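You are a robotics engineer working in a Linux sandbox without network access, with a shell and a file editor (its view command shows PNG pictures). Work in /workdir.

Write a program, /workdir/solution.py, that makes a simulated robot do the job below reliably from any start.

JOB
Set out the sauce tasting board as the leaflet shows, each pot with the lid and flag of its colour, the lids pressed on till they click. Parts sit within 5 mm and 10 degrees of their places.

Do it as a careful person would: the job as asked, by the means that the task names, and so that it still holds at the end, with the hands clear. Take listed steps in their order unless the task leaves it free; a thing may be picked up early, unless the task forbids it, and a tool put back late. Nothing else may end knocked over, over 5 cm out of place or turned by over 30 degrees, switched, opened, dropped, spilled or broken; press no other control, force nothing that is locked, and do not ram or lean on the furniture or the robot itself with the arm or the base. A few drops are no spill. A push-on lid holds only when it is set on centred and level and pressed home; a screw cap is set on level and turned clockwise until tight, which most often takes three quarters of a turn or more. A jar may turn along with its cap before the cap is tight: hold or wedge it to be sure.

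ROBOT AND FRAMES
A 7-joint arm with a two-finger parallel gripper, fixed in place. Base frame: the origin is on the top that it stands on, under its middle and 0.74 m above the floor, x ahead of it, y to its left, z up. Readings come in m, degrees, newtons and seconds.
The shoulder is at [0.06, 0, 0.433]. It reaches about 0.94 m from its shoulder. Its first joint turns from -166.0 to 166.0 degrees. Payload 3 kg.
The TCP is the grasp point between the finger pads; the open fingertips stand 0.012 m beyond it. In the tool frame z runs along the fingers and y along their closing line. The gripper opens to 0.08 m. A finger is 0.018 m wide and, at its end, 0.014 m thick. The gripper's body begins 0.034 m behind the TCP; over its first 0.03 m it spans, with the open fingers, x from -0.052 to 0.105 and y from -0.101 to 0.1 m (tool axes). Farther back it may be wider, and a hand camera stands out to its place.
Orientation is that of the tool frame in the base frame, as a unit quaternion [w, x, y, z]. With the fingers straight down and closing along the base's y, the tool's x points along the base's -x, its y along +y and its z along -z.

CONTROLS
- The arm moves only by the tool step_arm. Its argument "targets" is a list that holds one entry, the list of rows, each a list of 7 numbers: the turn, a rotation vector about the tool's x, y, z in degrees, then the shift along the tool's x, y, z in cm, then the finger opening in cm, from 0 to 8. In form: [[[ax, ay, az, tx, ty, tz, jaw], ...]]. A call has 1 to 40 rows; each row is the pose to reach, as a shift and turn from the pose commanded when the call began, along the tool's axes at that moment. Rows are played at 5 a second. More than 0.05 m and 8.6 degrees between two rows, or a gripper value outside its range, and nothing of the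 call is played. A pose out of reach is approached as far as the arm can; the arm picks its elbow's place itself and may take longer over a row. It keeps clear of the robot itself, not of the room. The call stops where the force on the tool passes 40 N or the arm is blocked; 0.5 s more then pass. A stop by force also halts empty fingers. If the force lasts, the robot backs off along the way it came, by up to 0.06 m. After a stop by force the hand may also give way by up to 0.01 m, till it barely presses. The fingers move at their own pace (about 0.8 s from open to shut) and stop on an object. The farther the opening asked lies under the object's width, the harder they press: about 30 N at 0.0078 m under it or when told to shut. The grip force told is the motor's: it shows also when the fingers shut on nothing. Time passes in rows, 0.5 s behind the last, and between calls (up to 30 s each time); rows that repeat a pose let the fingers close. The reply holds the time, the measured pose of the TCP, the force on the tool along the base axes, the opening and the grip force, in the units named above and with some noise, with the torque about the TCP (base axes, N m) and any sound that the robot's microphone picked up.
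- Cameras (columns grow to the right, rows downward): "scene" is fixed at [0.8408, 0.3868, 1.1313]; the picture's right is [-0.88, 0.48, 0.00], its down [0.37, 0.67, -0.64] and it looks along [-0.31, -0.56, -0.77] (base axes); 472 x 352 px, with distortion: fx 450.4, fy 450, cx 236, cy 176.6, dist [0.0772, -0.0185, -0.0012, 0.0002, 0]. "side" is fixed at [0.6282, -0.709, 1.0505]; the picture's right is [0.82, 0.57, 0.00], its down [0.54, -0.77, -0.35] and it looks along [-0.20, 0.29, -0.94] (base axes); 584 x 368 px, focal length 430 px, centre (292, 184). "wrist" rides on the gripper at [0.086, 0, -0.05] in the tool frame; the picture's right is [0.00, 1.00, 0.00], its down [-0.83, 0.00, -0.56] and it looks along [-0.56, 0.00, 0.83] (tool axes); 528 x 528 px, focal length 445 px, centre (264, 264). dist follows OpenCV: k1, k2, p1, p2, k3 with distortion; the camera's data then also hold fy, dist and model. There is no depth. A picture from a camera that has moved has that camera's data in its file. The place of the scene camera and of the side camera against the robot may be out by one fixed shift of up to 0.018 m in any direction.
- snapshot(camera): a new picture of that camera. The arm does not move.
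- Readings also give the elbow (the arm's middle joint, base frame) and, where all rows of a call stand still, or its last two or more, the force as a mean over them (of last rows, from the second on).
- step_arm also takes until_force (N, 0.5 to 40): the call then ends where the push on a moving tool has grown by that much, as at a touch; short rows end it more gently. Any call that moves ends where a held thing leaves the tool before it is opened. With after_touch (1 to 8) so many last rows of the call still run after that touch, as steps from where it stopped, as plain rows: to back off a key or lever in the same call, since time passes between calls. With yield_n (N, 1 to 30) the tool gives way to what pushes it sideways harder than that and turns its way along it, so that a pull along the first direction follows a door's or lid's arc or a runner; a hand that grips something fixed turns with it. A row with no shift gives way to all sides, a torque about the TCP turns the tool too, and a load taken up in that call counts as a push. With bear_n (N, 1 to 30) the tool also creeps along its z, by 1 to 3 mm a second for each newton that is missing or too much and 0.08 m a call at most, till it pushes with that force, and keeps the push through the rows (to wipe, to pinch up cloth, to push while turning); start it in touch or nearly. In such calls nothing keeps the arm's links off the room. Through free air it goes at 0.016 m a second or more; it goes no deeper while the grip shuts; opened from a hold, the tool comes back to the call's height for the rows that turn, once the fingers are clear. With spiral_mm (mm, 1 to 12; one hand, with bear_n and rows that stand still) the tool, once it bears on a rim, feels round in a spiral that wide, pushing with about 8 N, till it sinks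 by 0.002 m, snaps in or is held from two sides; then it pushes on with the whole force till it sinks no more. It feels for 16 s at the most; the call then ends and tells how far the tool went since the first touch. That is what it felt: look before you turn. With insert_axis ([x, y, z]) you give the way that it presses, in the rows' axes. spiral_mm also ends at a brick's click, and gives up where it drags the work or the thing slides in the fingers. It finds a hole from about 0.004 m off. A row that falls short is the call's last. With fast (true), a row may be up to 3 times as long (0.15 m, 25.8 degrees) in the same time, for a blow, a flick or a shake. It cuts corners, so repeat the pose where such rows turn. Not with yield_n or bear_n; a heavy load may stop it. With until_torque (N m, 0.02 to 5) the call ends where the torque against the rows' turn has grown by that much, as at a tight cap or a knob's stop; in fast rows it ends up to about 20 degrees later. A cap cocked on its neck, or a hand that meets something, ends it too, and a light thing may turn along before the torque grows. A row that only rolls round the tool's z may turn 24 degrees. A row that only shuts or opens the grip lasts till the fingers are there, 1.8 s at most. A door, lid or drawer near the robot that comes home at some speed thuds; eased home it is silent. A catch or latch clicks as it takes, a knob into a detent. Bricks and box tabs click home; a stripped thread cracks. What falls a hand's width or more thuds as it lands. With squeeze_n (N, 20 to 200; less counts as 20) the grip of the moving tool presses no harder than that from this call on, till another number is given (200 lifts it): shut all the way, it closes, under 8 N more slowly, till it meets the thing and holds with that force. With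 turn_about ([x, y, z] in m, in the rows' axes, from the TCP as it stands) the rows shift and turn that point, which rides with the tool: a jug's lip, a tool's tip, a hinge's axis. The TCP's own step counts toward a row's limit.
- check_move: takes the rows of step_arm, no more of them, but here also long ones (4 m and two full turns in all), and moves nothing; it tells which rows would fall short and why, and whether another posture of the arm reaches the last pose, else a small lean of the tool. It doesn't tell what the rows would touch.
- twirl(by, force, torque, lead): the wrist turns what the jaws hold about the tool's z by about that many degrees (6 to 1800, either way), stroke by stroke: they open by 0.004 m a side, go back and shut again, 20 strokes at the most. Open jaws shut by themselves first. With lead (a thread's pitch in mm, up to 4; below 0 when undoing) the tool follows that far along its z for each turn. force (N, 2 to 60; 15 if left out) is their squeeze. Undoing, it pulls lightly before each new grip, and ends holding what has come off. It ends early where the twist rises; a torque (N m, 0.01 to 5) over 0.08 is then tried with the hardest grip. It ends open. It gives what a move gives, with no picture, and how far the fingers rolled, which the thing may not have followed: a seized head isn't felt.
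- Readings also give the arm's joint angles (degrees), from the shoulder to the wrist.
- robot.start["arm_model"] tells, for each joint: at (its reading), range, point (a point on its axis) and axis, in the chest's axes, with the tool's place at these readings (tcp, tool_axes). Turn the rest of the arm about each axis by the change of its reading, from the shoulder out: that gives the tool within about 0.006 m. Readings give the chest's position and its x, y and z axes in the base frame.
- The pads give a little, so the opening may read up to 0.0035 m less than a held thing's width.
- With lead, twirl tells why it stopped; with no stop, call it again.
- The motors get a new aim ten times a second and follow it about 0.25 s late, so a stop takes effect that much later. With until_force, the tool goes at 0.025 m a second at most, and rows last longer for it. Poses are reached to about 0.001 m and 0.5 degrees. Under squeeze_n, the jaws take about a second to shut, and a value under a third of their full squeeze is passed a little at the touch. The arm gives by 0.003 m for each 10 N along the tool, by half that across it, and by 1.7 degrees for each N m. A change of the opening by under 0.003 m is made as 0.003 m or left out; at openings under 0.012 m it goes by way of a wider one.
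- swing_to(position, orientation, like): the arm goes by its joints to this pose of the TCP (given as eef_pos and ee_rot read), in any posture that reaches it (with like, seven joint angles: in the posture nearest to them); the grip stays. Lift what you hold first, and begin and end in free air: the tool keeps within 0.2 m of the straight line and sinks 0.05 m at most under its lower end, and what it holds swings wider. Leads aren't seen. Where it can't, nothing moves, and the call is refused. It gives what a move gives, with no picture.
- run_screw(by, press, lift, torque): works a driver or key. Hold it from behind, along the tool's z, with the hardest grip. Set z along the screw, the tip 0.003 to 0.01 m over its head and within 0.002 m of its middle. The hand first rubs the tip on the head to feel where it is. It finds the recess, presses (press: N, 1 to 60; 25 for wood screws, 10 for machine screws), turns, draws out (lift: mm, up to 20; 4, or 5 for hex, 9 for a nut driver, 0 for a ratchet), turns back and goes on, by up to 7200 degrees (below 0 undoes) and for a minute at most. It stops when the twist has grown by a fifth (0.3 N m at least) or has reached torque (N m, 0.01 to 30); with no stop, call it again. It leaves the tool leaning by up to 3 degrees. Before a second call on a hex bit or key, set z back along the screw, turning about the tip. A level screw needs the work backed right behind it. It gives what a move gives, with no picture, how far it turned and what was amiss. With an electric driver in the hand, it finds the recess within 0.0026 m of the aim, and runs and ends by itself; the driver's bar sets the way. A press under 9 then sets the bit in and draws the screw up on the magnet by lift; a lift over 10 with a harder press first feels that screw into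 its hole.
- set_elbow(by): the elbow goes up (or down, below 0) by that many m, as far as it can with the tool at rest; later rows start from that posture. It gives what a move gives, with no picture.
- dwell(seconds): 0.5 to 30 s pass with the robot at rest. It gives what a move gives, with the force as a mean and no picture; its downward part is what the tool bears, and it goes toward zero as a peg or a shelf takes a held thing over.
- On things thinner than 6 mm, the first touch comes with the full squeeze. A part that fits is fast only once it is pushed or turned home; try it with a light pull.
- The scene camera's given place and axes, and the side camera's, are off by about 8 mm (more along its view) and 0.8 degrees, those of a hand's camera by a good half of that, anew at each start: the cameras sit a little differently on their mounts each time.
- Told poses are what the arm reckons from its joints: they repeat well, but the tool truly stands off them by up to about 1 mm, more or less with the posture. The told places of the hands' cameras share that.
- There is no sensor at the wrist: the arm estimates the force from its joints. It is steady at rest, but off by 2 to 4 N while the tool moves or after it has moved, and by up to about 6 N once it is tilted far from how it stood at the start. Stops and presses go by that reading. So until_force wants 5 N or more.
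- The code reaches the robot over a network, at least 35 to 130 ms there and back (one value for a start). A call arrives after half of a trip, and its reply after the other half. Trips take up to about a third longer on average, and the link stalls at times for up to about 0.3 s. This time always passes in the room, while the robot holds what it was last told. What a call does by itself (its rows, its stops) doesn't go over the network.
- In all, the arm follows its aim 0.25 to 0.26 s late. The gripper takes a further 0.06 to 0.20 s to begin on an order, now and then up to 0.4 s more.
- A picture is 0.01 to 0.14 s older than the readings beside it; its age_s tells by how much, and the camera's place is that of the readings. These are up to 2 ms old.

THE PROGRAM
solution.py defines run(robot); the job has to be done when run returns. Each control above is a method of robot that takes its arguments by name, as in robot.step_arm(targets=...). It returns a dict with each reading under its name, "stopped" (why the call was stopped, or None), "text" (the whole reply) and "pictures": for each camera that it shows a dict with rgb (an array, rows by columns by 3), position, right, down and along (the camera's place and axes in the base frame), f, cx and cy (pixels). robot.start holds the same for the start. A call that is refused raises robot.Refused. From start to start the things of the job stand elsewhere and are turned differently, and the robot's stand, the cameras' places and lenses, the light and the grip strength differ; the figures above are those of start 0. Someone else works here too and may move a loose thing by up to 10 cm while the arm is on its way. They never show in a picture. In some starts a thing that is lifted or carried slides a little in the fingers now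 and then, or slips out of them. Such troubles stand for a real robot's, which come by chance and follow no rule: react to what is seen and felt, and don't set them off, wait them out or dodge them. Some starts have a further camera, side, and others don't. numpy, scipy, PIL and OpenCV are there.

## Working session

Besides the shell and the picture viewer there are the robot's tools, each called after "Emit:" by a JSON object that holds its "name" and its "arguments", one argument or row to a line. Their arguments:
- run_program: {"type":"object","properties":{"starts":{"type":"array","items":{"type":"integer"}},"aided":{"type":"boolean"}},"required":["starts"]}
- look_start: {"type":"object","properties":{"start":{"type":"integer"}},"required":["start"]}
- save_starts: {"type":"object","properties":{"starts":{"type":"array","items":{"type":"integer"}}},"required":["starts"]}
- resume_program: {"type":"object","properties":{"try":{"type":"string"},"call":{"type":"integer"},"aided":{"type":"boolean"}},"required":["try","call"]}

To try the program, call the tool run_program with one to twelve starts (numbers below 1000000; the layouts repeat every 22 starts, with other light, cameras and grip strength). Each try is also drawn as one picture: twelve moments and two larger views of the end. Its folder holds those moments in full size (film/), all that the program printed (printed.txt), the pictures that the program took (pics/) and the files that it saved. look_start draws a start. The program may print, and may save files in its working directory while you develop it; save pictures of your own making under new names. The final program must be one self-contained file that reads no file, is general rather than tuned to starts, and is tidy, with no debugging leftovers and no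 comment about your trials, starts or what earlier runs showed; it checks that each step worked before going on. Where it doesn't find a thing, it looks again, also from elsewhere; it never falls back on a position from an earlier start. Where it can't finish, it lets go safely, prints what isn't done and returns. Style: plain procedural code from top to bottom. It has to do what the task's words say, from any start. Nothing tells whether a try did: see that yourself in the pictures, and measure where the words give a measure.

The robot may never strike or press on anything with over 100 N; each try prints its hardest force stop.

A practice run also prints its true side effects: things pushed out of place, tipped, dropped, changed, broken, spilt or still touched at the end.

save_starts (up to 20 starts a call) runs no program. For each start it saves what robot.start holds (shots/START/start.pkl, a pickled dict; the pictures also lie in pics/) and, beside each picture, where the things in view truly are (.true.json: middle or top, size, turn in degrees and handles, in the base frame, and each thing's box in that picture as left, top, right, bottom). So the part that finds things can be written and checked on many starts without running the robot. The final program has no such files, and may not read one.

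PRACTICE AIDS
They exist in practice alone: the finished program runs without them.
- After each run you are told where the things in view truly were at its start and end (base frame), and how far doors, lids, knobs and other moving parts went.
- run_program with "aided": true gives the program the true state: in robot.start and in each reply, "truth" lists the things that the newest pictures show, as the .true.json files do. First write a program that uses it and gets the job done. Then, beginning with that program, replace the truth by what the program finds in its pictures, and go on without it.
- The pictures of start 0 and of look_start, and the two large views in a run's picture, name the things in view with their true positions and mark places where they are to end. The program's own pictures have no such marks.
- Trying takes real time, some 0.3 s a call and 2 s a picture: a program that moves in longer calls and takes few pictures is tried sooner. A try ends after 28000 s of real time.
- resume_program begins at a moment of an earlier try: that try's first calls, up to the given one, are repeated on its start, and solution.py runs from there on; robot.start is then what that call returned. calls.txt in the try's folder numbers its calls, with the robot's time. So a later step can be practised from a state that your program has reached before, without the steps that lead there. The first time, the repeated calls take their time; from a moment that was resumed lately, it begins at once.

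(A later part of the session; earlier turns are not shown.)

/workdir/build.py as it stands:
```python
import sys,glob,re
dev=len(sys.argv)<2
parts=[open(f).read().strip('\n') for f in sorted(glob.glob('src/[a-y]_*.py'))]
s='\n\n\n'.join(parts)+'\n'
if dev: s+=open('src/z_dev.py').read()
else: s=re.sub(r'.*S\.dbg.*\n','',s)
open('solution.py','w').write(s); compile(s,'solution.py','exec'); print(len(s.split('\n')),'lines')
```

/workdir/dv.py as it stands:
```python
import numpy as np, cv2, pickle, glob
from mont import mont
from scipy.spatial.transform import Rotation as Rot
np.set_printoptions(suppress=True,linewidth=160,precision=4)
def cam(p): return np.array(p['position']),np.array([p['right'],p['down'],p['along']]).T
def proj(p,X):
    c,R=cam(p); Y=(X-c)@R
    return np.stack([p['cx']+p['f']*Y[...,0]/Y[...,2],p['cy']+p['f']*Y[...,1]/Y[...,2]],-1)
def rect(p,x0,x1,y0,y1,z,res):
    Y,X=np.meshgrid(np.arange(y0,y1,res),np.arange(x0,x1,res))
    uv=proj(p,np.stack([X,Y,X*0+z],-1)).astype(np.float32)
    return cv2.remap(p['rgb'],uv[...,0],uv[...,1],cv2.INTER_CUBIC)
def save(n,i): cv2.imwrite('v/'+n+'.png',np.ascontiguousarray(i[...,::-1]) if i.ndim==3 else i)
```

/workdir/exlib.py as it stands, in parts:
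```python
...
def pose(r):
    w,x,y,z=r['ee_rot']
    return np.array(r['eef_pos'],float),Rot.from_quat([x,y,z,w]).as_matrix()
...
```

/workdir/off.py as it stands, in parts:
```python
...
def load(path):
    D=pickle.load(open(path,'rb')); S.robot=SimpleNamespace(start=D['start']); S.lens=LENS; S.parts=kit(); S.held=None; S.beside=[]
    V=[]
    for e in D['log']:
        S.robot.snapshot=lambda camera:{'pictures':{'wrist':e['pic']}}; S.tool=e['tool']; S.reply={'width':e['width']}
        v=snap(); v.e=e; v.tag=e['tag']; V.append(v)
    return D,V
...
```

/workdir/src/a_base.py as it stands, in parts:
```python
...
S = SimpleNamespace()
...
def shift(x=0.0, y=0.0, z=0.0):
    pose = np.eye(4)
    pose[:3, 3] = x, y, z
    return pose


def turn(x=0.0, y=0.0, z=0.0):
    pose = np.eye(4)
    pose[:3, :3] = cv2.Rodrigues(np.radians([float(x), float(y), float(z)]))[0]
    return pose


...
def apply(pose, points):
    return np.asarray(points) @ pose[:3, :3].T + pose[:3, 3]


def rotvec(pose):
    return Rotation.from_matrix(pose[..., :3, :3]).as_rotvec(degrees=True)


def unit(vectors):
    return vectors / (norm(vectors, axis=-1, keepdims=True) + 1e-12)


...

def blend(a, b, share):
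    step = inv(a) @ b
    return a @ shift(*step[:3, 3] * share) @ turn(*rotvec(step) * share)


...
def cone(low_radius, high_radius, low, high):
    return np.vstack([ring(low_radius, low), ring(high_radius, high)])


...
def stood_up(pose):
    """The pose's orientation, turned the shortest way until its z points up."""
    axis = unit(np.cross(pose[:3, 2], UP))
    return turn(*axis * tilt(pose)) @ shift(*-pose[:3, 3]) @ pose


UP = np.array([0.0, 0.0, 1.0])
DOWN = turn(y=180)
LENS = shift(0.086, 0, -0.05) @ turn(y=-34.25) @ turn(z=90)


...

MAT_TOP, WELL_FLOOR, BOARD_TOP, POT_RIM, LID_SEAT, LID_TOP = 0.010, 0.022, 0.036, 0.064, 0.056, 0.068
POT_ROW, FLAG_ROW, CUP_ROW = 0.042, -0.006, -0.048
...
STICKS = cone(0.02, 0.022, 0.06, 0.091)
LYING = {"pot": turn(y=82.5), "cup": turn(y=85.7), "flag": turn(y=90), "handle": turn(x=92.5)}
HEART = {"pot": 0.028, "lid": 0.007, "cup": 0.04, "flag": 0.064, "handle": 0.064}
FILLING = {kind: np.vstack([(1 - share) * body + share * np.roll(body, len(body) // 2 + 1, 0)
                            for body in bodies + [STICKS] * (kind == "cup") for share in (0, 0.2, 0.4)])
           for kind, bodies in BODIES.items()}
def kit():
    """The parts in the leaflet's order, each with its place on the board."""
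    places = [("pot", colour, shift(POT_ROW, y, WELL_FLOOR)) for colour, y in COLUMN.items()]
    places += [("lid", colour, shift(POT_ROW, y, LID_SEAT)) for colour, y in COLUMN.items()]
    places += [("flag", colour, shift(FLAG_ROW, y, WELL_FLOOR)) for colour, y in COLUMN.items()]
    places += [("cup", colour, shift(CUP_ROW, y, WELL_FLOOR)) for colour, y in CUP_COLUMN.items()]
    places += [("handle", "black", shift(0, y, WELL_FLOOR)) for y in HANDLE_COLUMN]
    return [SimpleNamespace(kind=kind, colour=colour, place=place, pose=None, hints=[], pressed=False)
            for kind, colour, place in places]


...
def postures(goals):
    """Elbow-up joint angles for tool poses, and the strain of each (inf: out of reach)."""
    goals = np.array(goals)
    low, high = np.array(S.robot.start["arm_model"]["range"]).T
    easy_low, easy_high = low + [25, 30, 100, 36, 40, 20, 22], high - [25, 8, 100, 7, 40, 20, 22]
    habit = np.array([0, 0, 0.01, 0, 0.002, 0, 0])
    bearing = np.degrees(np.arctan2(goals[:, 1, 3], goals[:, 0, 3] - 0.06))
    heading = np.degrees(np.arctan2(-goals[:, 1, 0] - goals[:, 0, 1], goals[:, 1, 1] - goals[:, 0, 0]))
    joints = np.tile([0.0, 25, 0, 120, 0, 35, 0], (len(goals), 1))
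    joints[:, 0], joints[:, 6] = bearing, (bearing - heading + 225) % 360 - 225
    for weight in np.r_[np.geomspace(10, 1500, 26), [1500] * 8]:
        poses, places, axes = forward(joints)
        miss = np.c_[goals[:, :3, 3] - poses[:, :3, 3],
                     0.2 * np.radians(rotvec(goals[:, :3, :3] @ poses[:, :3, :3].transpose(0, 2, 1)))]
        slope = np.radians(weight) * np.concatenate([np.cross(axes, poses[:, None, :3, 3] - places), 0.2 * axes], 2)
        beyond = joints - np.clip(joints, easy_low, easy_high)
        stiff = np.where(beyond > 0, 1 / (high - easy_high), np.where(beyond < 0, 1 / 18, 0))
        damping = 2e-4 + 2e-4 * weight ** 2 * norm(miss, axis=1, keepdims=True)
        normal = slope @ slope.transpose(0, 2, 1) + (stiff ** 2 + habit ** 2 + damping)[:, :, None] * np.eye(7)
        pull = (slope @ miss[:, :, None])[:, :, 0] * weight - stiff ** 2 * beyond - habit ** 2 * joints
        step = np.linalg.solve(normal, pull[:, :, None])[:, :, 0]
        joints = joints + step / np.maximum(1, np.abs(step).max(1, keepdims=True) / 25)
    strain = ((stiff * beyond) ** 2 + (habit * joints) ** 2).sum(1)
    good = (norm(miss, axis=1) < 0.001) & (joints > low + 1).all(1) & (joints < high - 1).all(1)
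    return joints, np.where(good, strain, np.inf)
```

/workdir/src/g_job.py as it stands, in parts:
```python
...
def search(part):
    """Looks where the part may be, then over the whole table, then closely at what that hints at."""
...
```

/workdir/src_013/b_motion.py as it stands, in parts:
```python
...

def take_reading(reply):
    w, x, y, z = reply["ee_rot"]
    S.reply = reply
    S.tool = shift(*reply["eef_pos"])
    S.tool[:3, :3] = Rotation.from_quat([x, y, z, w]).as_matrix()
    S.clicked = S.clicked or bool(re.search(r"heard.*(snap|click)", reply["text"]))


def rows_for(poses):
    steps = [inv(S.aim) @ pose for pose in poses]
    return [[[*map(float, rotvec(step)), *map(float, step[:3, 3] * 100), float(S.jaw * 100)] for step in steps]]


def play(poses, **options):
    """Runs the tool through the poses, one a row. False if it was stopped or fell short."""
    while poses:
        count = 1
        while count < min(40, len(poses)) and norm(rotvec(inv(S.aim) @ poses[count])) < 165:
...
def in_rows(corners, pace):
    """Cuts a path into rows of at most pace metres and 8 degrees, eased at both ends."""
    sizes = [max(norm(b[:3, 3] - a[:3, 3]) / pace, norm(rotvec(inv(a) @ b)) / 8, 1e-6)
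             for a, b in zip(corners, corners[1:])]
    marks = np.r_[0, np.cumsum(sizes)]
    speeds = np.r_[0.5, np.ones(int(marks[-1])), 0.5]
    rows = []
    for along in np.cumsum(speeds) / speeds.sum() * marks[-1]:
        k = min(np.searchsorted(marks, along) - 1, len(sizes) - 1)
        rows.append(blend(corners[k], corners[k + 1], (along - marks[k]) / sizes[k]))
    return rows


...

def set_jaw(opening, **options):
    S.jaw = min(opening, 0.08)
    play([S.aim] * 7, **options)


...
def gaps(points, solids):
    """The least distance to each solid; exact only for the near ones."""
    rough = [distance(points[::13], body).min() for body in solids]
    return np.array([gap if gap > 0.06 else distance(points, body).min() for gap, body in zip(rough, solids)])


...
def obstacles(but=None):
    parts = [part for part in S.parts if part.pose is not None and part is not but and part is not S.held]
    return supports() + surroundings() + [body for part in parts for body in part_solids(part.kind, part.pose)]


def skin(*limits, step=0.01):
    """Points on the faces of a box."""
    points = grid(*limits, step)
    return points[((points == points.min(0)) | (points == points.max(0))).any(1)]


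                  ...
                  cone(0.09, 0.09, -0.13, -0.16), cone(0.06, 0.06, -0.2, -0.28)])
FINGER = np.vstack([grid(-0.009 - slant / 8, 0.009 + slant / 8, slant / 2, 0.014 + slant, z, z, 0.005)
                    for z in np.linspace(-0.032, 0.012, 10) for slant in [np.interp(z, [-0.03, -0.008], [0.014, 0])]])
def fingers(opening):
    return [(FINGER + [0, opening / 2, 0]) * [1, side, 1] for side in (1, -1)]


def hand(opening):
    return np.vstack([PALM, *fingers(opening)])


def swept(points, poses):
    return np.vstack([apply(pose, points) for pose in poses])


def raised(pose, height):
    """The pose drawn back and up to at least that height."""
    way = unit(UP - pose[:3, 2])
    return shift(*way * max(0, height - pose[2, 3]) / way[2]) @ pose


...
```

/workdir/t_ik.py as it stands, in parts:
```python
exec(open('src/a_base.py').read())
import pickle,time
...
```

```bash
cd /workdir && python3 build.py && cat off.py t10.py t13.py t14.py && python3 -c "
import pickle,numpy as np
np.set_printoptions(precision=3,suppress=True)
for s in (0,7,18,33):
    d=pickle.load(open(f'shots/{s}/start.pkl','rb')); m=d['arm_model']; p=np.array(m['point'])
    print(s,d['chest position'],p[1],[round(float(np.linalg.norm(p[i+1]-p[i])),3) for i in range(6)],np.array(m['tool_axes'])@(p[6]-m['tcp']),np.array(m['tool_axes'])@(p[5]-m['tcp']))
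print(m['range'])
"
```

```text
1331 lines
import os; os.environ['OMP_NUM_THREADS']='1'; os.environ['OPENBLAS_NUM_THREADS']='1'
import pickle,time,sys,glob
from dv import mont,save
for f in sorted(glob.glob('src/[a-y]_*.py')): exec(compile(open(f).read(),f,'exec'))
np.set_printoptions(suppress=True,linewidth=170,precision=2)
def load(path):
    D=pickle.load(open(path,'rb')); S.robot=SimpleNamespace(start=D['start']); S.lens=LENS; S.parts=kit(); S.held=None; S.beside=[]
    V=[]
    for e in D['log']:
        S.robot.snapshot=lambda camera:{'pictures':{'wrist':e['pic']}}; S.tool=e['tool']; S.reply={'width':e['width']}
        v=snap(); v.e=e; v.tag=e['tag']; V.append(v)
    return D,V
SV=(0,1,2,4,5,6,7,8,9,10,11,12)
NAMES={'maple':'yellow','ginger':'orange','chilli':'red','herb':'green','celery':'green','carrot':'orange','board':'black'}
def kc(n): w=n.split(); return w[-1],NAMES.get(w[0],w[0])
MID={'pot':.021,'lid':.006,'cup':.0455,'flag':.04,'handle':.0355}
def draw(v,kind,pose,size=None,W=400,gain=1):
    px,n=drawn(v,pose,BOARD_LINES if kind=='board' else outline(v,kind,pose,0.003)); px=px[(abs(px-264)<270).all(1)]
    if len(px)==0: px=np.array([[0,0],[528,528.]])
    c=(px.min(0)+px.max(0))/2; size=size or int(np.ptp(px,axis=0).max()+40); z=W/size
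    i=cv2.warpAffine(np.clip(v.rgb*gain,0,255).astype(np.uint8),np.array([[z,0,W/2-z*c[0]],[0,z,W/2-z*c[1]]]),(W,W),flags=cv2.INTER_CUBIC)
    for p in (px-c)*z+W/2: cv2.circle(i,tuple(np.clip(p,-999,999).round().astype(int).tolist()),1,(0,255,255),-1)
    return i
import copy
_cache={}
def shot(run,n):
    """Restores the state at the picture of call n and returns its view."""
    d=glob.glob(f'runs/{run}')[0]
    if d not in _cache: _cache[d]=pickle.load(open(d+'/snaps.pkl','rb')),sorted(glob.glob(d+'/pics/*_wrist.png'),key=lambda f:int(f.split('/')[-1].split('_')[0]))[1:]
    D,F=_cache[d]; k=[e['n'] for e in D['snaps']].index(n); e=D['snaps'][k]
    vars(S).update(copy.deepcopy(e['state'])); pic=dict(e['pic'],rgb=cv2.imread(F[k])[...,::-1].copy())
    S.robot=SimpleNamespace(start=D['start'],snapshot=lambda camera:{'pictures':{'wrist':pic}})
    v=snap(); v.truth=e['truth']; v.raw=pic['rgb']; v.n=n; set_masks([v]); return v
def shots(run):
    d=glob.glob(f'runs/{run}')[0]; return pickle.load(open(d+'/snaps.pkl','rb'))['snaps']
def true_of(v,p,near):
    T=[t for t in v.truth if kc(t['name'])==(p.kind,p.colour)]
    return min(T,key=lambda t:norm(t['centre']-near),default=None)
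def P(name): return next(p for p in S.parts if p.colour+'_'+p.kind==name.rstrip('+-') and (p.kind!='handle' or (p.place[1,3]>0)==('+' in name)))
exec(open('off.py').read())
def restore(s):
    D,V=load(f'runs/007_start{s}/log.pkl'); st=pickle.load(open(f'v/state{s}.pkl','rb')); vars(S).update(st); return D,V
if __name__=='__main__':
  for s in map(int,sys.argv[1:]):
    D,V=restore(s); V=V[:10]
    T={t['name']:t for v in V for t in v.e['truth']}
    if s==7: print(T['maple sauce pot'])
    for col in COLUMN:
        sp=colour_spots(V,col)
        for n,t in T.items():
            k,c=kc(n)
            if c==col and k in('pot','cup'):
                d=norm(sp-t['centre'],axis=1); o=np.where(d<.05)[0]
                print(s,n,t['tilt'],[(int(i),((sp[i]-t['centre'])*1000).round().tolist()) for i in o],len(showing(V,np.array(t['centre']))))
__name__='x'; exec(open('t10.py').read())
def dry():
    o=[]
    for kind in BODIES:
        for n in range(10):
            L=[p for p in S.parts if p.kind==kind and not in_place(p) and p.pose is not None]
            if not L: break
            pl=cheapest(plan_move(p,False) for p in L) or cheapest(plan_move(p,True) for p in L) or cheapest(plan_clearing(p) for p in L)
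            if not pl: o.append(f'{[p.colour for p in L]}{kind} NONE'); break
            p=pl.part; a,b=p.pose@pl.grip,pl.target@pl.grip
            if pl.cost>3.5 or not pl.final: o.append(f"{p.colour[0]}{p.kind[0].upper()}{'' if pl.final else '*PARK*'}{'FINE'*pl.way.fine} {pl.cost:.1f}({180-tilt(a):.0f},{180-tilt(b):.0f})")
            believe(p,pl.target)
    return ' '.join(o)
if sys.argv[0]=='t13.py':
  for s in map(int,sys.argv[1:]):
    D,V=restore(s); t0=time.time()
    print(s,dry(),f'{time.time()-t0:.0f}s')
__name__='x'; exec(open('t10.py').read())
from collections import Counter
def names(but): return ['table','mat','board','frack','hrack','stand','foot','post','tray','food','leaf']+[q.colour[0]+q.kind for q in S.parts if q.pose is not None and q is not but for b in part_solids(q.kind,q.pose)]
def why(p,pose,fine=False):
    spins=np.array([turn(z=a) for a in range(0,360,15 if p.kind in ROUND else 180)]); sol=obstacles(but=p); N=names(p); R=[]; nr=0
    for k,w in enumerate(ways_to_grip(p.kind,fine)):
        tools=pose@spins@w.pose; ok=(-tools[:,2,2]>.34)&(tools[:,2,0]>-.6)&(abs(tools[:,2,1])<.75)
        if not ok.any(): continue
        J,st=postures(tools[ok])
        for i,t,j,c in zip(np.where(ok)[0],tools[ok],J,st):
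            if c==np.inf: nr+=1; continue
            lifted=shift(z=.05)@t; stops=[t,t@shift(z=-.03),t@shift(z=-.06),shift(z=.025)@t,lifted,raised(lifted,.17)]
            a=gaps(swept(np.vstack(fingers(w.opening)),stops[:2]),sol); b=gaps(swept(PALM,stops),sol)
            R.append((min(a.min(),b.min()-.002),f'  way{k} b{angle_between(-w.pose[:3,2],UP):.0f} spin{i} lean{180-tilt(t):.0f} strain{c:.1f} tips {N[a.argmin()]} {a.min()*1e3:.0f} palm {N[b.argmin()]} {b.min()*1e3:.0f}'))
    print(' unreachable',nr,'reachable',len(R)); [print(r[1]) for r in sorted(R,reverse=True)[:4]]
if sys.argv[0]=='t14.py':
  for s,i in ((1,0),(7,12),(8,0),(11,14),(12,3),(12,6)):
    D,V=restore(s); p=S.parts[i]
    for q in S.parts[:i]: q.pose=S.board@q.place
    print(s,p.colour,p.kind,'base',heart(p.kind,p.pose),'station',apply(inv(S.station),heart(p.kind,p.pose))*1000,'axis',(inv(S.station)@p.pose)[:3,2])
    why(p,p.pose); 
    if i==14: why(p,S.board@p.place)
0 [-0.0, -0.0001, 0.433] [0.06 0.   0.  ] [0.0, 0.316, 0.083, 0.393, 0.0, 0.138] [ 0.  -0.  -0.1] [ 0.086  0.017 -0.207]
7 [-0.0001, -0.0002, 0.433] [0.06 0.   0.  ] [0.0, 0.316, 0.083, 0.393, 0.0, 0.139] [ 0.  -0.  -0.1] [ 0.088  0.004 -0.207]
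18 [0.0, -0.0001, 0.4329] [0.06 0.   0.  ] [0.0, 0.316, 0.083, 0.393, 0.0, 0.139] [ 0.   0.  -0.1] [ 0.084 -0.026 -0.207]
33 [0.0001, 0.0, 0.433] [0.06 0.   0.  ] [0.0, 0.316, 0.082, 0.393, 0.0, 0.139] [ 0.  -0.  -0.1] [ 0.087 -0.01  -0.207]
[[-164.0, 164.0], [-99.0, 99.0], [-164.0, 164.0], [6.0, 174.0], [-164.0, 164.0], [-33.0, 179.0], [-209.0, 119.0]]
```

```bash
cd /workdir && cat rep.py lg.sh; ls runs | tr '\n' ' '; du -sh runs; df -h . | tail -1; python3 rep.py 013
```

```text
import sys,glob,re
for d in sorted(glob.glob(f'runs/{sys.argv[1]}*'),key=lambda d:int(d.split('start')[1])):
    try: L=open(d+'/log.txt').read().split('\n')
    except FileNotFoundError: continue
    o=[]
    def nm(n): return n[0]+n.split('_')[1][0].upper()
    for l in L:
        m=re.search(r'#(\d+) +insert (\S+) pecks (\S+) ?(click)?',l)
        if m: o.append(nm(m[2])+(m[3] if m[3]!='1' else '')+('(noclick)' if 'lid' in m[2] and not m[4] else '')); continue
        m=re.search(r'#(\d+) +(!+\w+) (\S*)',l)
        if m: o.append(f"{m[2]}:{nm(m[3]) if re.match(r'(yel|ora|red|gre|bla)',m[3]) else ''}#{m[1]}"); continue
        m=re.search(r'#(\d+) .*!STOP (.*)',l)
        if m: o.append(f"[{'SLIP' if 'left the' in m[2] else m[2][:50]}#{m[1]}]"); continue
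        m=re.search(r'#(\d+) .*(heard: (?!snap)\w+|out of reach)',l)
        if m: o.append(f"[{m[2]}#{m[1]}]"); continue
        m=re.search(r'#(\d+) .*PLAN (\S+) PARK',l)
        if m: o.append(f"park:{nm(m[2])}#{m[1]}"); continue
        m=re.search(r'#(\d+) .*find_parts (\d+) lost: \[(.+)\]',l)
        if m: o.append(f"lost{m[2]}:{''.join(nm(x) for x in re.findall(r'[a-z_]+',m[3]))}#{m[1]}")
    print(d.split('start')[1],'|',' '.join(o),'|',L[-2].strip(),'swings',sum(l.endswith(' swing') for l in L))
#!/bin/bash
# lg.sh RUN from to : log lines
awk -v a=$2 -v b=$3 '{n=substr($2,2)+0; if(n>=a&&n<=b)print}' runs/$1/log.txt | cut -c8-${4:-230} | sed 's/ q \[[^]]*\]//; s/stopped in row/row/; s/: the force on the tool changed.*//; s/until_force/uf/'
002_start1 004_start0 005_start2 006_start2 007_start0 007_start1 007_start10 007_start11 007_start12 007_start2 007_start4 007_start5 007_start6 007_start7 007_start8 007_start9 008_start2 009_start2 010_start2 011_start2 011_start5 011_start6 012_start2 012_start5 013_start0 013_start1 013_start11 013_start2 013_start3 013_start4 013_start5 013_start8 014_start15 014_start17 014_start18 014_start19 014_start21 014_start6 015_start0 016_start0 017_start0 1.5G	runs
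/dev/vda        252G  3.0G   79G   4% /
0 | gP yP oP rP yL yL(noclick) !press_lid:yL#128 !press_lid:yL#135 !press_lid:yL#142 !press_lid:yL#149 !press_lid:yL#156 !press_lid:yL#163 !press_lid:yL#170 !press_lid:yL#177 !press_lid:yL#184 !press_lid:yL#191 !press_lid:yL#198 !press_lid:yL#205 !press_lid:yL#212 !press_lid:yL#219 yF rF oF gF2 oC bH bH | 632.1 #367 END ['yellow_lid', 'orange_lid', 'red_lid', 'green_lid', 'green_cup'] real 606s pics 86 swings 5
1 | oP rP gP park:yP#80 !!REFUSED:#91 !confirm:yP#102 park:yP#113 !confirm:yP#116 park:yP#127 !confirm:yP#130 !confirm:yP#144 park:yP#155 !confirm:yP#158 park:yP#169 !confirm:yP#172 park:yP#183 !confirm:yP#186 !confirm:yP#200 park:yP#211 !confirm:yP#214 park:yP#225 !confirm:yP#228 park:yP#239 !confirm:yP#242 !confirm:yP#256 rL gL oL3 yL(noclick) yL(noclick) yL(noclick) yL(noclick) yL(noclick) yL(noclick) yL(noclick) yL(noclick) yL(noclick) yL(noclick) yL(noclick) yL(noclick) yL(noclick) yF rF oF gF gC oC bH3 bH2 | 1156.6 #684 END ['yellow_pot', 'yellow_lid'] real 1045s pics 180 swings 19
2 | [SLIP#37] !lose:oP#37 oP rP yP gP oL2 gL rL yL2 yF rF oF2 gF gF4 oC [SLIP#294] !travel:#294 gC-1 !lose:gC#294 lost3:gC#306 lost9:gC#333 bH8 !confirm:bH#371 lost3:gC#380 bH park:bH#395 !!REFUSED:#398 [out of reach#399] !travel:#399 park:bH#399 !!REFUSED:#402 [out of reach#403] !travel:#403 park:bH#403 !!REFUSED:#406 [out of reach#407] !travel:#407 park:bH#407 !!REFUSED:#410 [out of reach#411] !travel:#411 park:bH#411 !!REFUSED:#414 [out of reach#415] !travel:#415 park:bH#415 !!REFUSED:#418 [out of reach#419] !travel:#419 park:bH#419 !!REFUSED:#422 [out of reach#423] !travel:#423 park:bH#423 !!REFUSED:#426 [out of reach#427] !travel:#427 park:bH#427 !!REFUSED:#430 [out of reach#431] !travel:#431 park:bH#431 !!REFUSED:#434 [out of reach#435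] !travel:#435 park:bH#435 !!REFUSED:#438 [out of reach#439] !travel:#439 park:bH#439 !!REFUSED:#442 [out of reach#443] !travel:#443 park:bH#443 !!REFUSED:#446 [out of reach#447] !travel:#447 park:bH#447 !!REFUSED:#450 [out of reach#451] !travel:#451 lost9:gC#480 | 784.5 #480 END ['green_cup', 'black_handle-'] real 731s pics 116 swings 20
3 | oP rP gP yP oL2 gL rL2 yL yF rF oF gF gC oC bH [out of reach#285] bH | 560.0 #322 END [] real 566s pics 85 swings 6
4 | oP gP rP yP gL4 oL yL rL yF !confirm:yF#193 rF2 oF gF park:gC#254 gC park:oC#283 !confirm:oC#297 oC bH bH | 715.3 #380 END ['yellow_flag'] real 647s pics 99 swings 10
5 | oP [SLIP#53] !lose:rP#53 gP yP park:rP#94 !confirm:rP#108 rP gL oL2 rL yL yF8 rF oF4 yF3 !lose:yF#311 gF yF oC gC [SLIP#390] !lose:bH#390 bH | 761.8 #446 END ['black_handle-'] real 729s pics 118 swings 7
8 | oP rP gP yP gL oL3 rL yL yF rF gF oF8 oF8 !confirm:oF#292 park:oF#301 !lose:oF#305 gC8 !confirm:gC#352 bH bH3 | 724.7 #426 END ['orange_flag', 'green_cup', 'orange_cup'] real 771s pics 118 swings 6
11 | yP rP gP park:oP#85 oP oL gL5 !!REFUSED:#167 rL8(noclick) !confirm:rL#197 !press_lid:rL#207 yL2 yF rF2 oF gF oC gC bH bH | 678.0 #393 END [] real 639s pics 103 swings 8
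```

```bash
cd /workdir && cp -r src src_017 && python3 - <<'EOF'
import re
def sub(f,a,b):
    s=open(f).read(); assert s.count(a)==1,(f,a,s.count(a)); open(f,'w').write(s.replace(a,b))
def between(f,a,b,new):
    s=open(f).read(); i=s.index(a); j=s.index(b,i) if b else len(s); open(f,'w').write(s[:i]+new+s[j:])
open('ed.py','w').write('''def sub(f,a,b):
    f='src/'+F[f]; s=open(f).read(); assert s.count(a)==1,(f,a,s.count(a)); open(f,'w').write(s.replace(a,b))
def between(f,a,b,new):
    f='src/'+F[f]; s=open(f).read(); i=s.index(a); j=s.index(b,i) if b else len(s); open(f,'w').write(s[:i]+new+s[j:])
import os
F={n[0]:n for n in os.listdir('src') if n.endswith('.py')}
''')
A,B='src/a_base.py','src/b_motion.py'
sub(A,"POT_RIM, LID_SEAT, LID_TOP = 0.010, 0.022, 0.036, 0.064, 0.056, 0.068","POT_RIM, LID_SEAT = 0.010, 0.022, 0.036, 0.064, 0.056")
sub(A,"turn(x=92.5)","turn(x=87.3)")
sub(A,"DOWN = turn(y=180)\n","DOWN = turn(y=180)\nSHOULDER = np.array([0.06, 0.0, 0.433])\n")
sub(A,"def blend(a, b, share):",'''def apart(a, b):
    return norm(a[:3, 3] - b[:3, 3])


def blend(a, b, share):''')
sub(A,"pose=None, hints=[], pressed=False)","pose=None, hints=[], doubted=None, pressed=False)")
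sub(A,"low + [25, 30, 100, 36, 40, 20, 22], high - [25, 8, 100, 7, 40, 20, 22]","low + [25, 30, 100, 36, 40, 20, 32], high - [25, 8, 100, 7, 40, 20, 32]")
sub(A,"stiff = np.where(beyond > 0, 1 / (high - easy_high), np.where(beyond < 0, 1 / 18, 0))","stiff = (beyond != 0) / np.where(beyond > 0, np.minimum(high - easy_high, 18), 18)")
sub(A,"goals[:, 0, 3] - 0.06)","goals[:, 0, 3] - SHOULDER[0])")
between(B,"def take_reading","def rows_for",'''def take_reading(reply):
    """Notes the tool's pose, a click, and whether the held part has left the fingers."""
    w, x, y, z = reply["ee_rot"]
    S.reply = reply
    S.tool = shift(*reply["eef_pos"])
    S.tool[:3, :3] = Rotation.from_quat([x, y, z, w]).as_matrix()
    S.clicked = S.clicked or bool(re.search(r"heard.*(snap|click)", reply["text"]))
    if S.held and ("left the tool" in reply["text"] or reply["width"] < S.width / 2):
        lose(S.held)


def lose(part):
    """Notes that the part is not where it was believed to be, but likely somewhere under the hand."""
    S.held, part.pose, part.hints = None, None, [S.tool[:3, 3] * [1, 1, 0] + BOARD_TOP * UP]


''')
sub(B,"max(norm(b[:3, 3] - a[:3, 3]) / pace, norm(rotvec(inv(a) @ b)) / 8, 1e-6)\n             for a, b in","max(apart(a, b) / pace, norm(rotvec(inv(a) @ b)) / 8, 1e-6) for a, b in")
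sub(B,"def set_jaw",'''def feel(path, pace, force, slack):
    """Follows the path until a touch. The force reading is rough, so a stop more than slack from its end is tried again."""
    held = S.held
    play(in_rows([S.aim] + path, pace) + path[-1:], until_force=force)
    if apart(S.tool, path[-1]) > slack and S.held is held:
        left = [pose for pose in path if pose[2, 3] < S.tool[2, 3]][:-1] + path[-1:]
        play(in_rows([S.aim] + left, pace) + path[-1:], until_force=force)
    return apart(S.tool, path[-1]) <= slack


def set_jaw''')
between(B,"PALM = ","FINGER = ",'''PALM = np.vstack([skin(-0.022, 0.022, -0.1, 0.1, -0.034, -0.034), skin(-0.029, 0.029, -0.103, 0.103, -0.11, -0.045),
                  skin(-0.053, -0.03, -0.02, 0.02, -0.08, -0.038), skin(0.03, 0.106, -0.016, 0.016, -0.075, -0.034),
                  cone(0.085, 0.095, -0.11, -0.15), cone(0.06, 0.06, -0.2, -0.28)])
''')
between(B,"def raised",None,'''def within_reach(pose):
    """The pose, moved out or in until the wrist is neither too near to the shoulder nor too far from it."""
    along = pose[:3, 2]
    flange = pose[:3, 3] - 0.207 * along - SHOULDER
    outward = unit(flange * [1, 1, 0])
    wrist = flange - 0.088 * unit(outward - outward @ along * along)
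    near, far = np.sqrt(np.maximum(np.array([0.235, 0.705]) ** 2 - wrist[2] ** 2, 0))
    return shift(*outward * (np.clip(wrist @ outward, near, far) - wrist @ outward)) @ pose


def raised(pose, height):
    """The pose drawn back and up to at least that height."""
    way = unit(UP - pose[:3, 2])
    return within_reach(shift(*way * max(0, height - pose[2, 3]) / way[2]) @ pose)


def polar(pose, last_joint):
    """A tool pose as bearing, radius and height from the shoulder, two leans, and the roll nearest to the last joint's angle."""
    x, y, z = pose[:3, 3] - SHOULDER
    bearing = np.degrees(np.arctan2(y, x))
    leant = turn(z=-bearing) @ pose @ DOWN
    roll = last_joint + (180 - rotvec(stood_up(leant))[2] - last_joint) % 360 - 180
    return np.r_[bearing, np.hypot(x, y), z, rotvec(leant @ inv(stood_up(leant)))[:2], roll]


def across(first, last):
    """Poses that lead round the shoulder from one to the other, rolling the way that the last joint can."""
    ends = polar(first, S.reply["joint angles"][6]), polar(last, postures([last])[0][0, 6])
    count = 2 + int(np.abs((ends[1] - ends[0]) / [2, 0.02, 0.02, 6, 6, 12]).max())
    return [within_reach(shift(*SHOULDER) @ turn(z=bearing) @ shift(radius, 0, z) @ turn(*leans) @ turn(z=-roll) @ DOWN)
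            for bearing, radius, z, *leans, roll in np.linspace(*ends, count)]


def route(goal):
    """Up, across and down, at the first height that clears everything."""
    points, solids, lowest = hand(max(S.jaw, S.reply["width"])), obstacles(), 0.14
    if S.held:
        points = np.vstack([points, apply(inv(S.grip), FILLING[S.held.kind])])
        lowest = 0.19 * any(part.pose is None for part in S.parts)
    best = (-np.inf, None)
    for height in max(lowest, S.aim[2, 3], goal[2, 3]) + np.arange(0, 0.21, 0.015):
        up, down = ([raised(pose, (pose[2, 3] + height) / 2), raised(pose, height)] for pose in (S.aim, goal))
        path = across(up[1], down[1])
        best = max(best, (gaps(swept(points, path), solids).min() - 0.02 * height, up[:1] + path + down[:1]), key=first_item)
        if best[0] > 0.014:
            break
    return best[1] + [goal]


def can_follow(path):
    return "fall short" not in S.robot.check_move(targets=rows_for(path[:-3:1 + len(path) // 30] + path[-3:]))["text"]


def swing(goal):
    """Goes by the joints, high over the table, into an easy posture."""
    over = raised(goal, 0.3)
    x, y, z, w = Rotation.from_matrix(over[:3, :3]).as_quat().tolist()
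    joints, strain = postures([over])
    play(in_rows([S.aim] + [raised(S.aim, height) for height in (0.15, 0.2, 0.3)], 0.04))
    try:
        take_reading(S.robot.swing_to(position=over[:3, 3].tolist(), orientation=[w, x, y, z],
                                      **({"like": joints[0].tolist()} if strain[0] < np.inf else {})))
    except S.robot.Refused:
        return
    S.aim = S.tool


def travel(goal):
    """Takes the tool to a pose in free air. True if it got there with what it held."""
    S.aim, held = S.tool, S.held
    path = route(goal)
    twisted = abs(S.reply["joint angles"][2]) > 45 and not held
    if twisted or not can_follow(path):
        swing(goal)
        path = route(goal)
    play(in_rows([S.aim] + path, 0.03 if held else 0.045) + [goal])
    return apart(S.tool, goal) < 0.01 and S.held is held
''')
EOF
grep -h "check:" runs/013*/log.txt runs/014*/log.txt | cut -c1-330 | awk 'NR%9==1' | head -8; ./lg.sh 014_start17 54 57; ./lg.sh 013_start3 96 112
```

```text
 144.7 #78   check: would fall short: row 14, 15 (row 14: joint 2, 7 at its end (1 is at the shoulder); short by 0.002 m and 11.0 degrees; another posture of the arm reaches the last pose)
 271.6 #145  check: would fall short: row 18, 19, 20 (row 18: joint 7 at its end (1 is at the shoulder); short by 0.002 m and 40.0 degrees; another posture of the arm reaches the last pose)
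 565.0 #319    check: would fall short: row 16, 17, 18, 19, 20, 21 (row 16: joint 7 at its end (1 is at the shoulder); short by 0.007 m and 153.0 degrees; another posture of the arm reaches the last pose)
 596.9 #340    check: would fall short: row 21, 22, 23 (row 21: joint 1, 2 at its end (1 is at the shoulder); short by 0.024 m and 0.0 degrees; another posture of the arm reaches the last pose)
 733.1 #428   check: would fall short: row 2, 3 (row 2: the arm is stretched; short by 0.061 m and 16.0 degrees; no clear posture reaches the last pose from here; it does with the tool turned by [-21.0, -14.0, -16.0] degrees about the base axes)
 328.9 #182   check: would fall short: row 14, 15 (row 14: joint 7 at its end (1 is at the shoulder); short by 0.004 m and 64.0 degrees; another posture of the arm reaches the last pose)
 412.4 #209    check: would fall short: row 15, 16 (row 15: joint 7 at its end (1 is at the shoulder); short by 0.002 m and 60.0 degrees; another posture of the arm reaches the last pose)
 293.1 #159    check: would fall short: row 13, 14, 15, 16, 17 (row 13: joint 7 at its end (1 is at the shoulder); short by 0.011 m and 145.0 degrees; another posture of the arm reaches the last pose)
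#54  confirm green_pot 0.22 at [279 -693 31] tilt 0 err [0.4 0.0 0.0] ttilt 0 moved [0.4 0.1 -0.0] 
#55  . step_ 15 {'uf': 9} [278.5 -693.7 103.2] F [-0 0 2] w63.6 STOP row 4
#55  !lose green_pot
#56   . step_ 7  [278.3 -693.2 103.8] F [-0 -2 3] w73.5  
#57   . step_ 6  [278.5 -693.1 163.1] F [1 2 1] w73.8  
#96   . step_ 15  [507.6 -191.6 83.1] F [-1 0 -1] w71.4  
#97  confirm orange_lid 0.13 at [502 -191 13] tilt 14 err [0.8 -0.0 -0.0] ttilt 15 moved [-0.5 -0.1 -0.5] 
#98  . step_ 15 {'uf': 9} [503.3 -191.8 22.9] F [-1 -0 1] w71.4  
#99  . step_ 7 {'squeeze_n': 40} [503.3 -191.8 22.9] F [-1 -0 2] w57.2  
#100  . step_ 8  [503.2 -191.5 72.6] F [-1 1 -1] w57.2  
#102    . step_ 15  [317.2 -395.7 110.3] F [-2 0 0] w57.2  
#103   see_held [1.6 0.6 -1.8][1.7 0.8 -0.4] [0.78, 0.78, 0.72, 0.71] at [317 -395 103] tilt 2 err [0.4 0.6 1.6] ttilt 2
#103   see_board [-0.4 0.4 -0.2][0.0 0.0 -0.0] total [-0.5 -0.2 0.4][-0.0 -0.1 -0.0] 0.74
#104   . step_ 5  [317.3 -397.3 86.0] F [-2 0 0] w57.2  
#105   see_held [0.3 -0.0 -0.1][0.1 -0.0 -0.0] [0.75, 0.75, 0.75, 0.63] at [317 -397 78] tilt 0 err [-0.6 0.3 1.3] ttilt 1
#105   see_board [-0.0 0.1 0.2][0.0 0.0 0.0] total [-0.6 -0.1 0.6][-0.0 -0.1 -0.0] 0.68
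#106   . step_ 11 {'uf': 6} [317.4 -397.3 77.5] F [-0 1 1] w57.2 STOP row 7
#107   . step_ 3  [316.6 -396.3 85.9] F [-1 1 0] w57.2  
#108   see_held [-0.1 0.0 -0.0][0.0 1.2 -0.0] [0.76, 0.76, 0.75, 0.76] at [317 -396 78] tilt 1 err [-0.2 0.4 1.3] ttilt 2
#108   see_board [-0.1 -0.2 -0.0][-0.0 0.0 -0.0] total [-0.7 -0.3 0.6][-0.0 -0.1 -0.1] 0.67
#109   . step_ 12 {'uf': 6} [316.8 -397.3 72.4] F [-1 1 2] w57.2 STOP row 10
#110   . step_ 11 {'uf': 28} [317.1 -397.0 69.0] F [-3 0 2] w57.2 STOP row 10
#110  insert orange_lid pecks 2 click
#111  . step_ 7  [316.0 -396.7 69.1] F [-2 1 0] w71.2  
#112  . step_ 7  [305.2 -387.1 126.8] F [-2 1 1] w71.2  
```

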